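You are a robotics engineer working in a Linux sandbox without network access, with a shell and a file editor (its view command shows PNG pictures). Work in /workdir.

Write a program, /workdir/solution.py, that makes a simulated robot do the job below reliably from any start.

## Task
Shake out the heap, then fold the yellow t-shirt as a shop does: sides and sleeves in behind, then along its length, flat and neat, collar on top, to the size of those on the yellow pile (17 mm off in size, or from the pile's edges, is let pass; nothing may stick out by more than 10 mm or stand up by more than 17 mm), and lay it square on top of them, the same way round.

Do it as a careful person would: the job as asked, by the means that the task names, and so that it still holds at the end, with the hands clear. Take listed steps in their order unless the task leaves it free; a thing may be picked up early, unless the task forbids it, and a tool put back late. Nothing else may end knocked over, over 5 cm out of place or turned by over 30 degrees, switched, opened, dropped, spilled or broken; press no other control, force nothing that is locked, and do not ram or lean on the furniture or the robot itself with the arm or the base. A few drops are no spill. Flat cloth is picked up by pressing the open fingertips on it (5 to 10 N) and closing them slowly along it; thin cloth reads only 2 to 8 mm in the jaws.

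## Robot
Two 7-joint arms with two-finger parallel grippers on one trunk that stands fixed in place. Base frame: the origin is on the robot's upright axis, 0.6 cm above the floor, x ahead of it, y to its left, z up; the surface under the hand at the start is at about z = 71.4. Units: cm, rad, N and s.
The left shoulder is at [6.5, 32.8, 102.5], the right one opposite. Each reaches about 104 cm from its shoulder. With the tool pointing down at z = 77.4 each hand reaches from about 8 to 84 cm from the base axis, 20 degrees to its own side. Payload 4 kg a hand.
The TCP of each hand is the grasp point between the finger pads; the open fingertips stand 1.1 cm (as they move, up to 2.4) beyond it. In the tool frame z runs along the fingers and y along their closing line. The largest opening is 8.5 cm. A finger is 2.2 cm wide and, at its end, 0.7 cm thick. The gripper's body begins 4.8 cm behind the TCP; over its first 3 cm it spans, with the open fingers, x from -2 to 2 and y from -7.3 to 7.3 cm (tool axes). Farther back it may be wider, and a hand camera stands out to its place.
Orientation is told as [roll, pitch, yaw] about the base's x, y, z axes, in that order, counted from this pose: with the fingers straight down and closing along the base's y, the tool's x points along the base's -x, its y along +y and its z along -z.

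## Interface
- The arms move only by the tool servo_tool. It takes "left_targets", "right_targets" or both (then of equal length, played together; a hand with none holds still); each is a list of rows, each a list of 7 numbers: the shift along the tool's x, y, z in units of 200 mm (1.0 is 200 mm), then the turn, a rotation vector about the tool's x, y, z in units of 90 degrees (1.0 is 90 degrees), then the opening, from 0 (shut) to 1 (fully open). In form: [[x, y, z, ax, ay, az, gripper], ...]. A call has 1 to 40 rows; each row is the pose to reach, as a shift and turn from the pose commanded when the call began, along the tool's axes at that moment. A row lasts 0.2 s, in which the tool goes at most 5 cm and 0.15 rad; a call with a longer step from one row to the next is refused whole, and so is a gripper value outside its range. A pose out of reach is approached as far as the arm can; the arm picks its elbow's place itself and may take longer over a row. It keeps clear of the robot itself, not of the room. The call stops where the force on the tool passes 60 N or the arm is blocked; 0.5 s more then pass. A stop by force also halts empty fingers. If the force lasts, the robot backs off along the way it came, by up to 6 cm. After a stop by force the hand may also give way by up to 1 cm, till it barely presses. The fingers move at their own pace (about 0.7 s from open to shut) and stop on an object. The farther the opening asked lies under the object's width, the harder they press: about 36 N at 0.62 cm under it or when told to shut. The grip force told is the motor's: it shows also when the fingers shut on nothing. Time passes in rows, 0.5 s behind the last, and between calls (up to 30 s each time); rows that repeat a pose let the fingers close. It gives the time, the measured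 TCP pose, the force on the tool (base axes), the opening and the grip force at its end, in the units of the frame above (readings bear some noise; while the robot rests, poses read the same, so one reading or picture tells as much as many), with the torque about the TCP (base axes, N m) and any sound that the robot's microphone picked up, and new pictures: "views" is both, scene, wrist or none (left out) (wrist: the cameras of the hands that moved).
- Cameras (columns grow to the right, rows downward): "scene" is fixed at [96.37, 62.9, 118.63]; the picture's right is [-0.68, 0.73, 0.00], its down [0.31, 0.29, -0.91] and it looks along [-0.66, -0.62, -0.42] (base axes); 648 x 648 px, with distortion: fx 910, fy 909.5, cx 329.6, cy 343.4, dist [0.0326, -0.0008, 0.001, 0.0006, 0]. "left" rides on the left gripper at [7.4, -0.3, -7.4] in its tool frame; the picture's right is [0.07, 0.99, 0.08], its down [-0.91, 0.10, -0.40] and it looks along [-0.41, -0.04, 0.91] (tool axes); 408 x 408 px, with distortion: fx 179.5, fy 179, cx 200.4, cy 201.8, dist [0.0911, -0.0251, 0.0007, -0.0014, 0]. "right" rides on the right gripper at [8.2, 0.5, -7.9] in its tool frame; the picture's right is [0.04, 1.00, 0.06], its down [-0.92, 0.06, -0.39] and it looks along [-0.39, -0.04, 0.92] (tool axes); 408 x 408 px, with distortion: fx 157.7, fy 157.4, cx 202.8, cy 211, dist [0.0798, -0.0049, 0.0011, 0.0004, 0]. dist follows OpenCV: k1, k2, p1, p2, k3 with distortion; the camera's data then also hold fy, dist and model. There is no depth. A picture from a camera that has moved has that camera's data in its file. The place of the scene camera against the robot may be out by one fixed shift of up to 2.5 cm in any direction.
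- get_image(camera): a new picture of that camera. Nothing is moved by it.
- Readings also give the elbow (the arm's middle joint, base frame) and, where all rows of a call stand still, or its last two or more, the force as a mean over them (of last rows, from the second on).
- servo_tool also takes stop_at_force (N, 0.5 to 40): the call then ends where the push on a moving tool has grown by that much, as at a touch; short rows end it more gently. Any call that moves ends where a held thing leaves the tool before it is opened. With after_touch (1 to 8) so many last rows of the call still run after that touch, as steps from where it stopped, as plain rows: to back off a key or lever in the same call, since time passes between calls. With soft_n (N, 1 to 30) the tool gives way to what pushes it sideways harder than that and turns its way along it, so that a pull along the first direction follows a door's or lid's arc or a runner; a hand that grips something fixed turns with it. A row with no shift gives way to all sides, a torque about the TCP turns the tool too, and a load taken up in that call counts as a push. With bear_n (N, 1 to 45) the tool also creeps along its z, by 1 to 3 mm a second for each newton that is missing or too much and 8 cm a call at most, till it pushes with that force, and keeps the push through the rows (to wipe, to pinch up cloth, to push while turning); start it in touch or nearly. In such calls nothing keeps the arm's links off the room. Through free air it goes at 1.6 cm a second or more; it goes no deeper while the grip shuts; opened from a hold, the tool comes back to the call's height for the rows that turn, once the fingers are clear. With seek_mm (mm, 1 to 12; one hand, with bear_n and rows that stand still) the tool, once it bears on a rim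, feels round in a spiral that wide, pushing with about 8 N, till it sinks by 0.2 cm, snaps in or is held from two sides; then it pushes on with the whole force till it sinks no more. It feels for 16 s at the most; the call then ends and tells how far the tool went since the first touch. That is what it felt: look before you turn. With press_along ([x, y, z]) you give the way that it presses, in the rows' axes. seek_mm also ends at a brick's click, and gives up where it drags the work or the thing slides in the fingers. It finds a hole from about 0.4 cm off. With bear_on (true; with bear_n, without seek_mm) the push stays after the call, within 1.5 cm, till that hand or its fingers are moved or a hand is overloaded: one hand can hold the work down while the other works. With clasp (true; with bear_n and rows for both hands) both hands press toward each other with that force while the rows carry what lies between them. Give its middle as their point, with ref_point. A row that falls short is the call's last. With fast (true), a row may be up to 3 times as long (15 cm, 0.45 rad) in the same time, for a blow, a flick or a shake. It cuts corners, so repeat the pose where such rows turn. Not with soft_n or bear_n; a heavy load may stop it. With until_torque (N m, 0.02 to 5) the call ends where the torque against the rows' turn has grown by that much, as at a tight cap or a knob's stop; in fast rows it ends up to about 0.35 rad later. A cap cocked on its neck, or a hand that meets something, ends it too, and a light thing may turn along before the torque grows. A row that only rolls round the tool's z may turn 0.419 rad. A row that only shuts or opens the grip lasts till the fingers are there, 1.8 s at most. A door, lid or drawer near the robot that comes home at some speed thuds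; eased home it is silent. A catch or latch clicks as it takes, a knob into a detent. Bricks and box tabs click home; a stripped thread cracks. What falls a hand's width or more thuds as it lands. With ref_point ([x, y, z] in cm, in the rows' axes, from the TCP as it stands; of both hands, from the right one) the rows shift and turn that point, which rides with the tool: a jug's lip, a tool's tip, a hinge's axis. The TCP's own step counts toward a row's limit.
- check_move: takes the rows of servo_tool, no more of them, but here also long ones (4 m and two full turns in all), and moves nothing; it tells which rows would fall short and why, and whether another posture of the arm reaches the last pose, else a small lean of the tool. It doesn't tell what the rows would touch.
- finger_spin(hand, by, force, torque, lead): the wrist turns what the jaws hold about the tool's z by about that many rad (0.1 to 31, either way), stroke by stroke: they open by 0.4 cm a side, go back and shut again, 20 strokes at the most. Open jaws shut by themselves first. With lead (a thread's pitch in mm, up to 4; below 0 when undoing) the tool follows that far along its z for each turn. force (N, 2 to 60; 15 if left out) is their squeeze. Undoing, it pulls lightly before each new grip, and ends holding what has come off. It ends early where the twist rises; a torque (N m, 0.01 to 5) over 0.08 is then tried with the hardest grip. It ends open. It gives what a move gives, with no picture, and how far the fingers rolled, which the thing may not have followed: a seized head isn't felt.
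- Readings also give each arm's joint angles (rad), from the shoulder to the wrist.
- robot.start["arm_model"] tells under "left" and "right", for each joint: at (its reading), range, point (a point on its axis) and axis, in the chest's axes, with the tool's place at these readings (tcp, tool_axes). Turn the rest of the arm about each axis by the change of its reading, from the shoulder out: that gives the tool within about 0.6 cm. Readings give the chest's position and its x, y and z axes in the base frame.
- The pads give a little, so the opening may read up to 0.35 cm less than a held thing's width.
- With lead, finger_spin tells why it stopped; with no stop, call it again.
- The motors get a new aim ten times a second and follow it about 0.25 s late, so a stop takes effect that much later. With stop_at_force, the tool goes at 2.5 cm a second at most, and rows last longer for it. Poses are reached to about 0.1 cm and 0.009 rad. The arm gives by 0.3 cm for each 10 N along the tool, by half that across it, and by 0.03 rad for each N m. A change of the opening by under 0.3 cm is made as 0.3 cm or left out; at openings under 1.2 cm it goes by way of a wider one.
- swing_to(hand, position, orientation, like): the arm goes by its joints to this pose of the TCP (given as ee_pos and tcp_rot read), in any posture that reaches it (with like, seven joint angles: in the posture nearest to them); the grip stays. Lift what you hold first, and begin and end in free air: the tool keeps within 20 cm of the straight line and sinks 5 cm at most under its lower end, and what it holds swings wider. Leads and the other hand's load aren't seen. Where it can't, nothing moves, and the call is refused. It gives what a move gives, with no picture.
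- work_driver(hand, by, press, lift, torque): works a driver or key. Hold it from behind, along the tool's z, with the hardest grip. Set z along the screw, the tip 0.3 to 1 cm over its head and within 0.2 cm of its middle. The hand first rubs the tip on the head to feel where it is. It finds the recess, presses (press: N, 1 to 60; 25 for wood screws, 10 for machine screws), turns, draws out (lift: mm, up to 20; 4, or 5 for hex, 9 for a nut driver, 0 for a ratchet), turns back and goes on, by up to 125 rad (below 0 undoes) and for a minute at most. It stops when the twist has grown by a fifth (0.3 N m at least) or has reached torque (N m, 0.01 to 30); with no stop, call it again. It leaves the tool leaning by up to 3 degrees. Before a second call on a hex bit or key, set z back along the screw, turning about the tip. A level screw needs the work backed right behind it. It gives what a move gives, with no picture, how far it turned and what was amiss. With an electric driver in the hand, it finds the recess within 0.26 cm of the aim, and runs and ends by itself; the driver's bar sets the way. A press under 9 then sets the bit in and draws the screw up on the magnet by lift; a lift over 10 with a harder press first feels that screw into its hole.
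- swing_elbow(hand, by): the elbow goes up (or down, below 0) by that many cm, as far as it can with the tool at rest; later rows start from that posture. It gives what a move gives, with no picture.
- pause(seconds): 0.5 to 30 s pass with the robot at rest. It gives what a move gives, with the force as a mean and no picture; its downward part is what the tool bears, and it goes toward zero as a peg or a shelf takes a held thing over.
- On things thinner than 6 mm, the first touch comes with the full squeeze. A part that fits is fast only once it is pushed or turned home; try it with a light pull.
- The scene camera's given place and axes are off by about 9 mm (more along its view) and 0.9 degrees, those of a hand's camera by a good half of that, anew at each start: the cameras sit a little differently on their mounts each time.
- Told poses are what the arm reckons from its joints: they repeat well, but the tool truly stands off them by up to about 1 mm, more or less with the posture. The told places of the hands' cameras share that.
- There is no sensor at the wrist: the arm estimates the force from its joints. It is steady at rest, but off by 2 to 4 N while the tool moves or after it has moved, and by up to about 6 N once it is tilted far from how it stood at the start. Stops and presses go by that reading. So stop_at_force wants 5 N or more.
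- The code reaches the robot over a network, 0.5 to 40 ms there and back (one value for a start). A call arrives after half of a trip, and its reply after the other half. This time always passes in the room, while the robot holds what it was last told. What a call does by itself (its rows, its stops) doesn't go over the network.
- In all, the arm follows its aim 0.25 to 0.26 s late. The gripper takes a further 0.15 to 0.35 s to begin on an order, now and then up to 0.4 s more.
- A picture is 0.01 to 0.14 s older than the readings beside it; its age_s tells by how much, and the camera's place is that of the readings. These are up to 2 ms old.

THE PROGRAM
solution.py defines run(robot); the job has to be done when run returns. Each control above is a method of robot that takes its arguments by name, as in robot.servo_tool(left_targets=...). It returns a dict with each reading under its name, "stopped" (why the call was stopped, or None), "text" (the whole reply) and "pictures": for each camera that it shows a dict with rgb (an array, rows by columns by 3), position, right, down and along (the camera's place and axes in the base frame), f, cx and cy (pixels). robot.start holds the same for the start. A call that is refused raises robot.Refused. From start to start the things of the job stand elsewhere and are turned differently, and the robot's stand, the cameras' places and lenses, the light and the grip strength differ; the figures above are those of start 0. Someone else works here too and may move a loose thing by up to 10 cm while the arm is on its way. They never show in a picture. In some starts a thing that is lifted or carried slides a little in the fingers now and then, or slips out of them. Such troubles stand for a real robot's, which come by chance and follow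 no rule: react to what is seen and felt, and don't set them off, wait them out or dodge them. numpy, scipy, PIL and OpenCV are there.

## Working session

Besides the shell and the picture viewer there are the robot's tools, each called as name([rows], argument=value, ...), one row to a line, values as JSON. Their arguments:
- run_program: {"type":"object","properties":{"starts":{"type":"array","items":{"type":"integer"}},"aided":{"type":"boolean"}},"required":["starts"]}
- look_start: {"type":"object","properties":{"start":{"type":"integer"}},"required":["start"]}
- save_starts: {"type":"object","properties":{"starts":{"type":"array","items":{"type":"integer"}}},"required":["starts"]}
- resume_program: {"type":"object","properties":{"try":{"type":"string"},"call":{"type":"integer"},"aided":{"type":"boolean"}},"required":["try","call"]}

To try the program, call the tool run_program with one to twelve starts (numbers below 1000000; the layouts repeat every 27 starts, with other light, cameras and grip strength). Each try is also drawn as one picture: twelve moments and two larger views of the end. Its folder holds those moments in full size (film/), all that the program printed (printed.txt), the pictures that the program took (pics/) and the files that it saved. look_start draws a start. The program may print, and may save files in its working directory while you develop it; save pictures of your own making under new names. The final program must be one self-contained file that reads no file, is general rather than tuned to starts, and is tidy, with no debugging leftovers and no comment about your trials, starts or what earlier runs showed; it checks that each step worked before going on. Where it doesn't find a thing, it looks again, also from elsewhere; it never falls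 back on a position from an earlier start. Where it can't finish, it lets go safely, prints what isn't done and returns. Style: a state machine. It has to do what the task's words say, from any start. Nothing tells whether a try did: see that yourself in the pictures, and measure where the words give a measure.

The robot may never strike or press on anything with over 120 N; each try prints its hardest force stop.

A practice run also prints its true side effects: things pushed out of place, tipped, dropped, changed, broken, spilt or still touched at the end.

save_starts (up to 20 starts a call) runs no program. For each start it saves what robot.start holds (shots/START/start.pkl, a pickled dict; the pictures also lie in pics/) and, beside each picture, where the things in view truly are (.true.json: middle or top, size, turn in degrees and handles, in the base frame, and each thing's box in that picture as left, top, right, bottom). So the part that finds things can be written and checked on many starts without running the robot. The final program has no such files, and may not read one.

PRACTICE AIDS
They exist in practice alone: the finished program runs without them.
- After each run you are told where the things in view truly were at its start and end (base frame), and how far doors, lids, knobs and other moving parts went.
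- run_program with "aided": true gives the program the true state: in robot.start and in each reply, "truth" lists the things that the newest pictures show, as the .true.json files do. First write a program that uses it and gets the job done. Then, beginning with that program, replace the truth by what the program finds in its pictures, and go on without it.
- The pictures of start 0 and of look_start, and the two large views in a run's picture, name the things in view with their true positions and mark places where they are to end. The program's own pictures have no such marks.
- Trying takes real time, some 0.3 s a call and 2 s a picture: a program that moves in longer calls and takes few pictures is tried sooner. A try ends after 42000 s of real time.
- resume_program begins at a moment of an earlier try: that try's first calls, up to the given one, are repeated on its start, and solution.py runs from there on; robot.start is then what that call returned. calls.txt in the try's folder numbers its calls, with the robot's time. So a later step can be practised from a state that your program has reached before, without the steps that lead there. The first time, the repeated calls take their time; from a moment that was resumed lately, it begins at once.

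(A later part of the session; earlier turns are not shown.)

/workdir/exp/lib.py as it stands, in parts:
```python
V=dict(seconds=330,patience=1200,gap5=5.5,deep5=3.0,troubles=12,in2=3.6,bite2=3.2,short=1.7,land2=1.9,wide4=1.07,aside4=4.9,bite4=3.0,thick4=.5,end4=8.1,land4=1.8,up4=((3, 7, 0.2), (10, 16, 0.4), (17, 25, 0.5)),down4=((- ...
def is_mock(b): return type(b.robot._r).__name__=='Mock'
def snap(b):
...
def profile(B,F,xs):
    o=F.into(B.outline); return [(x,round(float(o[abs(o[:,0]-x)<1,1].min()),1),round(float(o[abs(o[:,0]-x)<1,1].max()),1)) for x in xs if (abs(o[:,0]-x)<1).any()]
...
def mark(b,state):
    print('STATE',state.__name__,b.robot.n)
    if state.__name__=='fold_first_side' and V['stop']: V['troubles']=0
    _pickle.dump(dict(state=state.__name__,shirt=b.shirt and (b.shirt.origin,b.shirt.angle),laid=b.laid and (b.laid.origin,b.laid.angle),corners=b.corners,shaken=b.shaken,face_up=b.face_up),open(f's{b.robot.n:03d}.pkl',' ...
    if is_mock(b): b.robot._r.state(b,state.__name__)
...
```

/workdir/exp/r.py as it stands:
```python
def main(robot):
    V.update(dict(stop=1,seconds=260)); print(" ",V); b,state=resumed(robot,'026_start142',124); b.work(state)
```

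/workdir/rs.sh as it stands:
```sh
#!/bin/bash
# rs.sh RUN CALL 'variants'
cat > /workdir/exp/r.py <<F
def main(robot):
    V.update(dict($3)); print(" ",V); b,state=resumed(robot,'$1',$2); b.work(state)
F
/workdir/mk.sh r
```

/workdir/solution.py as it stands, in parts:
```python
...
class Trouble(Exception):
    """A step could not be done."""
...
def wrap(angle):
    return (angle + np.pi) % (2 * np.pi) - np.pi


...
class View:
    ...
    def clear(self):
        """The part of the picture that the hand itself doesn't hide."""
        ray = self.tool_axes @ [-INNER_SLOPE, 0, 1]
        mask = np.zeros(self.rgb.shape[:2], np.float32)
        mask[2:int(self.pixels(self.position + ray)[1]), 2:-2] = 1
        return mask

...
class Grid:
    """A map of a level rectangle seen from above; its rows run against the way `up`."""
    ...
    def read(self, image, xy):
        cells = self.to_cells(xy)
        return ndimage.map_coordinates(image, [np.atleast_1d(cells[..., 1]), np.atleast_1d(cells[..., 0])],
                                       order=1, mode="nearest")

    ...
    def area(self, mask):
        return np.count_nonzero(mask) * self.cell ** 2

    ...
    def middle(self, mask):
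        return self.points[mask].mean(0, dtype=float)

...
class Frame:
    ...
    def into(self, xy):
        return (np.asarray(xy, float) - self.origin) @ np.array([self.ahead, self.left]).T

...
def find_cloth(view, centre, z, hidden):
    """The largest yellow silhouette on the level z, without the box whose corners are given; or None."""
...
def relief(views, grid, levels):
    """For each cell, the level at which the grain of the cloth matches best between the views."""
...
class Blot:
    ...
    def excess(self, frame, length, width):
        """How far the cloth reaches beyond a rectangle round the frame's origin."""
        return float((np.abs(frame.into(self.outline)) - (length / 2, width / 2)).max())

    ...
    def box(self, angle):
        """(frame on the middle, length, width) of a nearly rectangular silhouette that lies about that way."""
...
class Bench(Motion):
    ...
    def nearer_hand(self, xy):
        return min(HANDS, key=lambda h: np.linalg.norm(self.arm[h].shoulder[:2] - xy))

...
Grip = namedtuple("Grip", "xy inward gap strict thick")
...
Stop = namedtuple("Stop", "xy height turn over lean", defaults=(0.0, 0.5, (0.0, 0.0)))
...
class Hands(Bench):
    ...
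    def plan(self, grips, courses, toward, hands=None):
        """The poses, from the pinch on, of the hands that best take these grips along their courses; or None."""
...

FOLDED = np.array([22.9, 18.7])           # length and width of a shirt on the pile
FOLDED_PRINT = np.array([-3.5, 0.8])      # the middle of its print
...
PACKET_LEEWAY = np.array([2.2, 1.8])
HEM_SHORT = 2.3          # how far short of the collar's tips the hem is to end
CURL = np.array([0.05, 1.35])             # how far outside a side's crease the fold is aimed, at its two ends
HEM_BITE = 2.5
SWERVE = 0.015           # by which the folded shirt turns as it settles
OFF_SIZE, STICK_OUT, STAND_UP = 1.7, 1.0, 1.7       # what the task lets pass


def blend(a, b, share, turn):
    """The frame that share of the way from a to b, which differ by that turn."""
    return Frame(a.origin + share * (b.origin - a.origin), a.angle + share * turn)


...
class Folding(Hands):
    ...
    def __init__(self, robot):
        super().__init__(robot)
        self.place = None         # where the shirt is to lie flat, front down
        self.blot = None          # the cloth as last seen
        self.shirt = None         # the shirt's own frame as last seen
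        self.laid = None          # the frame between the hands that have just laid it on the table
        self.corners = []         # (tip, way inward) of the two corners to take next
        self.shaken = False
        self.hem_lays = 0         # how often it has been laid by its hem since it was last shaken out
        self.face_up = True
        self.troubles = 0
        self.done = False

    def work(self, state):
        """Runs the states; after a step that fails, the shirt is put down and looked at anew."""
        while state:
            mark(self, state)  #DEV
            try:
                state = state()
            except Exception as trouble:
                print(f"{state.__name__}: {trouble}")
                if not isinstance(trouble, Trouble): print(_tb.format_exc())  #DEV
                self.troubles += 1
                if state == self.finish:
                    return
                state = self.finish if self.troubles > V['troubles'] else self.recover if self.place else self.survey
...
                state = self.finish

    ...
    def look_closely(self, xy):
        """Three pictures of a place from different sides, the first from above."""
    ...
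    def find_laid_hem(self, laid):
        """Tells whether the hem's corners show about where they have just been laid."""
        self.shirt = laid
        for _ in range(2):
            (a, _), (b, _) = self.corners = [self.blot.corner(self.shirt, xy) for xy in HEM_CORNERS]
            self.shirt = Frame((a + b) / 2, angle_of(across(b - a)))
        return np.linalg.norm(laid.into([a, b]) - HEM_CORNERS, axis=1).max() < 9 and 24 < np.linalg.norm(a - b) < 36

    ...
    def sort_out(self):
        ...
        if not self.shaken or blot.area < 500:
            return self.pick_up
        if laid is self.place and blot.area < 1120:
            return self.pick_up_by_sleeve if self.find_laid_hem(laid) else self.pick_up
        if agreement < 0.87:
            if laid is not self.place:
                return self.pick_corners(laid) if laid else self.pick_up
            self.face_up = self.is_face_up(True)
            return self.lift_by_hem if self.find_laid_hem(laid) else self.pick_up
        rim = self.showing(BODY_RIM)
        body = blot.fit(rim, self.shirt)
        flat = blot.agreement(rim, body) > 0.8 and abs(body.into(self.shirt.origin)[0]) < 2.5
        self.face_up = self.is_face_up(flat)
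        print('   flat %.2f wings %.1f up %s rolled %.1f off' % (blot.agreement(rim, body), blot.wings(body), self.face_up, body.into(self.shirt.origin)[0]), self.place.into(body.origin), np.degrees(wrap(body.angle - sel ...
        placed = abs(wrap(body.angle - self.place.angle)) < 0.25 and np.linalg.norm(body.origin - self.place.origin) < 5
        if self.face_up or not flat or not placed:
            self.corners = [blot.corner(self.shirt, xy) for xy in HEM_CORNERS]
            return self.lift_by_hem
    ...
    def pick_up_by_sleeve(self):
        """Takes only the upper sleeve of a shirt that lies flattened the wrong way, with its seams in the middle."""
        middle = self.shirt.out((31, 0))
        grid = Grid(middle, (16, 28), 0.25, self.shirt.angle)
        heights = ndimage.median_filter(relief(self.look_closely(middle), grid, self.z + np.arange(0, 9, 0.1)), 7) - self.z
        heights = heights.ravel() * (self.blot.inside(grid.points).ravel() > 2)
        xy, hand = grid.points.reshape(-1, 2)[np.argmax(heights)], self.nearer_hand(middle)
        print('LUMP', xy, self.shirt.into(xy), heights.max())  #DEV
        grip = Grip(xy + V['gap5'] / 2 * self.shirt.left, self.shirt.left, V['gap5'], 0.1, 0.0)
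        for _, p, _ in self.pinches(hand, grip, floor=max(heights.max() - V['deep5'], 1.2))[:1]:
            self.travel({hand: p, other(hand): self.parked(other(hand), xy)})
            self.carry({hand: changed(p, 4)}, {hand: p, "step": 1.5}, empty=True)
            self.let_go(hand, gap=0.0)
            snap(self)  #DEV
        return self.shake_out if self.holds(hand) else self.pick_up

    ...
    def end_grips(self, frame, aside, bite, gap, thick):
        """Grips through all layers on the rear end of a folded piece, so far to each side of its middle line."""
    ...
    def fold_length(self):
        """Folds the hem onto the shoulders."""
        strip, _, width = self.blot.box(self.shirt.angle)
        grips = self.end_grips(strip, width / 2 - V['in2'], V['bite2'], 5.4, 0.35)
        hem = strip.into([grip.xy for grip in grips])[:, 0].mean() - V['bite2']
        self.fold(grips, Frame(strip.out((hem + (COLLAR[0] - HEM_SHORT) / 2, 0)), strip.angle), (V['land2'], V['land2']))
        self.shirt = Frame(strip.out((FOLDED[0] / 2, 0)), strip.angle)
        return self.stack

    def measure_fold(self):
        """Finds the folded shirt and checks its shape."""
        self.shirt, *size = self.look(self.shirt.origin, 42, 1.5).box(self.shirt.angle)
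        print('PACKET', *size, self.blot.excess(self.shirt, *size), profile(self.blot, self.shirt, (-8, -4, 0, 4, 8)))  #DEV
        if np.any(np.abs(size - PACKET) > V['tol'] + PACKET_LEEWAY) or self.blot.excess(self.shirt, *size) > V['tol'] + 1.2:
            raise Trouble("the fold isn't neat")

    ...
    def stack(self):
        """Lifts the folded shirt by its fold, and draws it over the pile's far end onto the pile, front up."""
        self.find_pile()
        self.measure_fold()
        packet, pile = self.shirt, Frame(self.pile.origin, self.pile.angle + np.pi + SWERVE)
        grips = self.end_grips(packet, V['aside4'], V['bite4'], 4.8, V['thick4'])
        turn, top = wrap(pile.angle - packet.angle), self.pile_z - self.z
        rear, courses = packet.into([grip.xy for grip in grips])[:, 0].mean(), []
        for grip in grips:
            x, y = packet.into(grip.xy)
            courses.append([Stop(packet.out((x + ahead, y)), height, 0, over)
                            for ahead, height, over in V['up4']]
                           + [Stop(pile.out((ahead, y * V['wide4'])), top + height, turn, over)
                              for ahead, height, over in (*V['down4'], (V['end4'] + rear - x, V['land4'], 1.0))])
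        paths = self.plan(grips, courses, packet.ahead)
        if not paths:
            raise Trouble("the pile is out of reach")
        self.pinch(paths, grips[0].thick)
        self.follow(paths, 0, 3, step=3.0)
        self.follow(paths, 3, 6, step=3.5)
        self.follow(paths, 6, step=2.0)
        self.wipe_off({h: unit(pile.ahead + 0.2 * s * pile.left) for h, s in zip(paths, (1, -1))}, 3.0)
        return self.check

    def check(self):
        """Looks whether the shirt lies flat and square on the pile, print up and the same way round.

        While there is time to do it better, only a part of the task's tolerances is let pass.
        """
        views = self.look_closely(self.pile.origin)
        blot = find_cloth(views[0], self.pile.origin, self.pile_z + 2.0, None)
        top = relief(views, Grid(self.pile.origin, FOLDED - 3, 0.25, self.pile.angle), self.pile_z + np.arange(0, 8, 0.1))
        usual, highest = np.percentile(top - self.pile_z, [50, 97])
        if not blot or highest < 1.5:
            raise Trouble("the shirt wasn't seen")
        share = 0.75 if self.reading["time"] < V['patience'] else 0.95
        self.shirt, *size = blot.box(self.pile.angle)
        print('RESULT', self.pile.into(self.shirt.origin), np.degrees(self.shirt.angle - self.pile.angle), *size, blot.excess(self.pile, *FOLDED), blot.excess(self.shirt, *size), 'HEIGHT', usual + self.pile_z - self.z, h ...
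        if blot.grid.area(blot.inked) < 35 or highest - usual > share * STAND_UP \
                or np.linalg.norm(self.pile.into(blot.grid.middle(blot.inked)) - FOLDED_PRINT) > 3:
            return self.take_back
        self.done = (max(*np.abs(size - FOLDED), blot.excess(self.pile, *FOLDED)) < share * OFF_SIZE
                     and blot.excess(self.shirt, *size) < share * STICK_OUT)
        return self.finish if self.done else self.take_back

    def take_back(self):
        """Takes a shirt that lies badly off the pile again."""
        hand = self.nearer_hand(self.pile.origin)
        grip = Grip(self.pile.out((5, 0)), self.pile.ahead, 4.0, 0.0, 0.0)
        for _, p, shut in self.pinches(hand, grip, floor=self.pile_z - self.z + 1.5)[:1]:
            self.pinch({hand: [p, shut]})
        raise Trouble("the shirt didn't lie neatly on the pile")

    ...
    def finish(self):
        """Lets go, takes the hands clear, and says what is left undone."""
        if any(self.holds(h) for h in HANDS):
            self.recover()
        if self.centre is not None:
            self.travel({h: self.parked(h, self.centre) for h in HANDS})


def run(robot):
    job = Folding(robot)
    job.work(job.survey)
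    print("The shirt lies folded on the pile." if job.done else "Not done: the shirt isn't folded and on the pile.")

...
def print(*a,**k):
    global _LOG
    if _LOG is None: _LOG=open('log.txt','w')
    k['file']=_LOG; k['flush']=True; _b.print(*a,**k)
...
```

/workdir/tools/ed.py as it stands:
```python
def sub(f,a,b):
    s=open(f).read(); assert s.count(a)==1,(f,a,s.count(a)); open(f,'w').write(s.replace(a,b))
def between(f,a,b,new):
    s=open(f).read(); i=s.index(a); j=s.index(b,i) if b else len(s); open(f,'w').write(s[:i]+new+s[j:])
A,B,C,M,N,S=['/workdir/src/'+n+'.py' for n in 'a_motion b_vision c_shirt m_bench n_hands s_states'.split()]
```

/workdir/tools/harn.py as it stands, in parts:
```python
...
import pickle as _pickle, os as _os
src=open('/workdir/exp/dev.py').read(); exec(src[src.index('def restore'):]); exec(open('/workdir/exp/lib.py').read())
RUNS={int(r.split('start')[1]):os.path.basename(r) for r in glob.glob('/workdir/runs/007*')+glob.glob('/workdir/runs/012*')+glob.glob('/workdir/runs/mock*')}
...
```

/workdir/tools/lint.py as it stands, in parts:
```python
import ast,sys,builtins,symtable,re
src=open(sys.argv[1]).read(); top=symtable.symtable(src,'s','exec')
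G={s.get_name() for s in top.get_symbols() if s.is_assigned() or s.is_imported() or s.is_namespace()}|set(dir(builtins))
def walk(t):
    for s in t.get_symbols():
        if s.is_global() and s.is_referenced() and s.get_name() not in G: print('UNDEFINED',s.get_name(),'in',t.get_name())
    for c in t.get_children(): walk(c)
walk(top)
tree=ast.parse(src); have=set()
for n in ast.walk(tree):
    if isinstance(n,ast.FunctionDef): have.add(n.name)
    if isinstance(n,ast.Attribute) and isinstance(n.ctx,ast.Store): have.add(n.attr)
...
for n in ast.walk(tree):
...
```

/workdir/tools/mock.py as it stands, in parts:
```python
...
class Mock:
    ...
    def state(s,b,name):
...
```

```bash
cd /workdir && cat > /tmp/e.py <<'EOF'
exec(open('/workdir/tools/ed.py').read())
sub(S,"""            return self.lift_by_hem if self.find_laid_hem(laid) else self.pick_up
        rim""","""            return self.lift_by_hem if self.find_laid_hem(self.shirt if agreement > 0.6 else laid) else self.pick_up
        rim""")
between(S,"FOLDED = np.array","def blend(",'''FOLDED = np.array([22.9, 18.7])           # length and width of a shirt on the pile
FOLDED_PRINT = np.array([-3.5, 0.8])      # the middle of its print
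PACKET = np.array([21.6, 17.5])           # its size as it shows before it is laid there
PACKET_LEEWAY = np.array([2.2, 1.8])
CURL = np.array([0.05, 1.35])             # how far outside a side's crease the fold is aimed, at its two ends
HEM_SHORT = 2.3                           # how far short of the collar's tips the hem is to end
SWERVE = 0.015                            # by which the folded shirt turns as it settles on the pile
HEM_BITE, END_BITE = 2.5, 3.2             # how far in a corner of the hem, and its folded end, are pinched
OFF_SIZE, STICK_OUT, STAND_UP = 1.7, 1.0, 1.7       # what the task lets pass
STRICT_TILL = 1200.0                      # till then, only three quarters of that are let pass
LAST_BEGINNING = 2400.0                   # after that, the job isn't begun anew
MOST_TROUBLES = 20


''')
sub(S,"V['troubles']","MOST_TROUBLES")
sub(S,"""            if state in (self.pick_up, self.pick_up_by_sleeve, self.lift_by_tips, self.take_back) and self.reading["time"] > V['seconds']:
""","""            if state in beginnings and self.reading["time"] > LAST_BEGINNING:
""")
sub(S,"""        while state:
""","""        beginnings = (self.pick_up, self.pick_up_by_sleeve, self.lift_by_tips, self.take_back)
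        while state:
            print(f"{self.reading['time']:5.0f} s: {state.__name__}")
""")
sub(S,"""print(f"{state.__name__}: {trouble}")""","""print(f"         {trouble}")""")
sub(S,"Grip(xy + V['gap5'] / 2 * self.shirt.left, self.shirt.left, V['gap5'], 0.1, 0.0)","Grip(xy + 2.75 * self.shirt.left, self.shirt.left, 5.5, 0.1, 0.0)")
sub(S,"V['deep5']","3")
sub(S,"width / 2 - V['in2'], V['bite2'], 5.4, 0.35)","width / 2 - 3.6, END_BITE, 5.4, 0.35)")
sub(S,"V['bite2']","END_BITE")
sub(S,"(V['land2'], V['land2'])","(1.9, 1.9)")
sub(S,"V['tol'] + PACKET_LEEWAY","PACKET_LEEWAY"); sub(S,"V['tol'] + 1.2","1.2")
between(S,"        grips = self.end_grips(packet,","        paths = self.plan(grips, courses, packet.ahead)",'''        grips = self.end_grips(packet, 4.9, 3.0, 4.8, 0.5)
        turn, top = wrap(pile.angle - packet.angle), self.pile_z - self.z
        held = packet.into([grip.xy for grip in grips])
        courses = []
        for x, y in held:
            lifting = (3, 7, 0.2), (10, 16, 0.4), (17, 25, 0.5)
            laying = (-15, 23, 0.5), (-15, 19, 0.5), (-3, 13, 0.65), (4, 6, 0.85), (8.1 + held[:, 0].mean() - x, 1.8, 1.0)
            courses.append([Stop(packet.out((x + ahead, y)), height, 0, over) for ahead, height, over in lifting]
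                           + [Stop(pile.out((ahead, 1.07 * y)), top + height, turn, over) for ahead, height, over in laying])
''')
between(S,"    def check(","    def take_back(",'''    def check(self):
        """Measures whether the shirt lies flat and square on the pile, print up and the same way round."""
        views = self.look_closely(self.pile.origin)
        blot = find_cloth(views[0], self.pile.origin, self.pile_z + 2.0, None)
        top = relief(views, Grid(self.pile.origin, FOLDED - 3, 0.25, self.pile.angle), self.pile_z + np.arange(0, 8, 0.1))
        usual, highest = np.percentile(top - self.pile_z, [50, 97])
        if not blot or highest < 1.5:
            raise Trouble("the shirt wasn't seen")
        self.shirt, *size = blot.box(self.pile.angle)
        over, out, up = blot.excess(self.pile, *FOLDED), blot.excess(self.shirt, *size), highest - usual
        print(f"         {size[0]:.1f} x {size[1]:.1f} cm, {over:.1f} over the pile's edges, "
              f"sticks out by {out:.1f}, stands up by {up:.1f}")
        print('RESULT', self.pile.into(self.shirt.origin), np.degrees(self.shirt.angle - self.pile.angle), *size, blot.excess(self.pile, *FOLDED), blot.excess(self.shirt, *size), 'HEIGHT', usual + self.pile_z - self.z, highest + self.pile_z - self.z, blot.grid.area(blot.inked), blot.inked.any() and self.pile.into(blot.grid.middle(blot.inked)), profile(blot, self.pile, (-8, -4, 0, 4, 8)))  #DEV
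        worst = max(max(*np.abs(size - FOLDED), over) / OFF_SIZE, out / STICK_OUT, up / STAND_UP)
        self.undone = "the shirt is on the pile, but not as neatly as asked"
        if worst > (0.75 if self.reading["time"] < STRICT_TILL else 0.95) or blot.grid.area(blot.inked) < 35 \\
                or np.linalg.norm(self.pile.into(blot.grid.middle(blot.inked)) - FOLDED_PRINT) > 3:
            return self.take_back
        self.undone = None
        return self.finish

''')
sub(S,"""        self.done = False
""","""        self.undone = UNFOLDED    # what is still amiss, or None
""")
sub(S,"MOST_TROUBLES = 20\n","MOST_TROUBLES = 20\nUNFOLDED = \"the shirt isn't folded and on the pile\"\n")
sub(S,"""        hand = self.nearer_hand(self.pile.origin)
        grip = Grip(self.pile""","""        self.undone = UNFOLDED
        hand = self.nearer_hand(self.pile.origin)
        grip = Grip(self.pile""")
sub(S,'"""Lets go, takes the hands clear, and says what is left undone."""','"""Lets go and takes the hands clear."""')
sub(S,"""    print("The shirt lies folded on the pile." if job.done else "Not done: the shirt isn't folded and on the pile.")""","""    print(f"Not done: {job.undone}." if job.undone else "Done: the shirt lies folded on the pile.")""")
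t=open(A).read(); open(A,'w').write('''"""Shakes out a heaped t-shirt, folds it as a shop does, and lays it on the pile of its kind.

The job is a state machine (class Folding):

    survey -> sort_out -> fold_first_side -> fold_second_side -> fold_length -> stack -> check -> finish

Till the shirt lies flat on its front, sort_out goes round by one of these ways:

    pick_up or pick_up_by_sleeve -> shake_out -> spread
    lift_by_tips -> spread
    lift_by_hem (-> change_corners -> lift_by_hem)

A step that fails leads by recover to sort_out again; so does take_back, after a check that isn't passed.
Lengths are in cm, angles in rad, and places in the base frame unless a frame is named.
"""
'''+t)
L='/workdir/exp/lib.py'
between(L,"V=dict(","def is_mock","V=dict(stop=0); LAST_BEGINNING=330\n")
sub(L,"V['troubles']=0","globals()['MOST_TROUBLES']=0; b.fold_side=None")
sub(L,"b.done","not b.undone")
EOF
python3 /tmp/e.py; sed -i 's/V.update(dict($3));/V.update(dict($3)); globals().update(V);/' rs.sh
cat > final.sh <<'EOF'
#!/bin/bash
cd /workdir; cat src/[a-y]_*.py | grep -v '#DEV$' > solution.py; python3 tools/lint.py solution.py u; awk 'length>124{print FILENAME": "FNR" "length}' solution.py; wc -l solution.py; md5sum solution.py; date
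EOF
chmod +x final.sh; ./final.sh; cat tools/story.py; python3 -m pyflakes solution.py 2>&1 | head
```

```text
unused ARMPIT
unused CUFF
unused LEAN_Y
unused NECK
unused SHOULDER
unused X
solution.py: 1033 125
solution.py: 1445 129
solution.py: 1572 125
1636 solution.py
bb92d71ec11ad7ecff0803168f272377  solution.py
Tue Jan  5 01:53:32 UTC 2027
import sys,glob,re
for f in sorted(glob.glob(f'/workdir/runs/{sys.argv[1]}*/log.txt'),key=lambda f:int(f.split('start')[1].split('/')[0])):
    out=[]
    for l in open(f):
        l=l.rstrip()
        if l.startswith(('   #','      truth','  {','centre','PLAN','SIDEWAYS')): continue
        l=re.sub(r'-?\d+\.\d{3,}',lambda m:'%.1f'%float(m.group()),l); l=re.sub(r'\s+',' ',l).replace('STATE ','>').replace('SEEN area','').replace('sort_out','')
        out.append(l.strip())
    print(f.split('/')[-2][4:],' '.join(out[1:])); print()
python3.13: No module named pyflakesTraceback (most recent call last):
  File "/tmp/e.py", line 97, in <module>
    sub(L,"b.done","not b.undone")
    ~~~^^^^^^^^^^^^^^^^^^^^^^^^^^^
  File "<string>", line 2, in sub
AssertionError: ('/workdir/exp/lib.py', 'b.done', 0)
```

```bash
cd /workdir && ls && cat final.sh mk.sh rs.sh && cat exp/f2.py && wc -l src/* && md5sum solution.py
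```

```text
exp
final.sh
mk.sh
old
pics
rs.sh
runs
shots
solution.py
src
start0
tools
view
#!/bin/bash
cd /workdir; cat src/[a-y]_*.py | grep -v '#DEV$' > solution.py; python3 tools/lint.py solution.py u; awk 'length>124{print FILENAME": "FNR" "length}' solution.py; wc -l solution.py; md5sum solution.py; date
#!/bin/bash
cd /workdir; cat src/[a-y]_*.py exp/dev.py exp/lib.py exp/$1.py > solution.py; python3 tools/lint.py solution.py; date
#!/bin/bash
# rs.sh RUN CALL 'variants'
cat > /workdir/exp/r.py <<F
def main(robot):
    V.update(dict($3)); globals().update(V); print(" ",V); b,state=resumed(robot,'$1',$2); b.work(state)
F
/workdir/mk.sh r
def main(robot):
    print(" ",V); b=Folding(Spy(robot)); b.work(b.survey); print('DONE',b.done)
  296 src/a_motion.py
  323 src/b_vision.py
  129 src/c_shirt.py
  185 src/m_bench.py
  230 src/n_hands.py
  498 src/s_states.py
 1661 total
bb92d71ec11ad7ecff0803168f272377  solution.py
```

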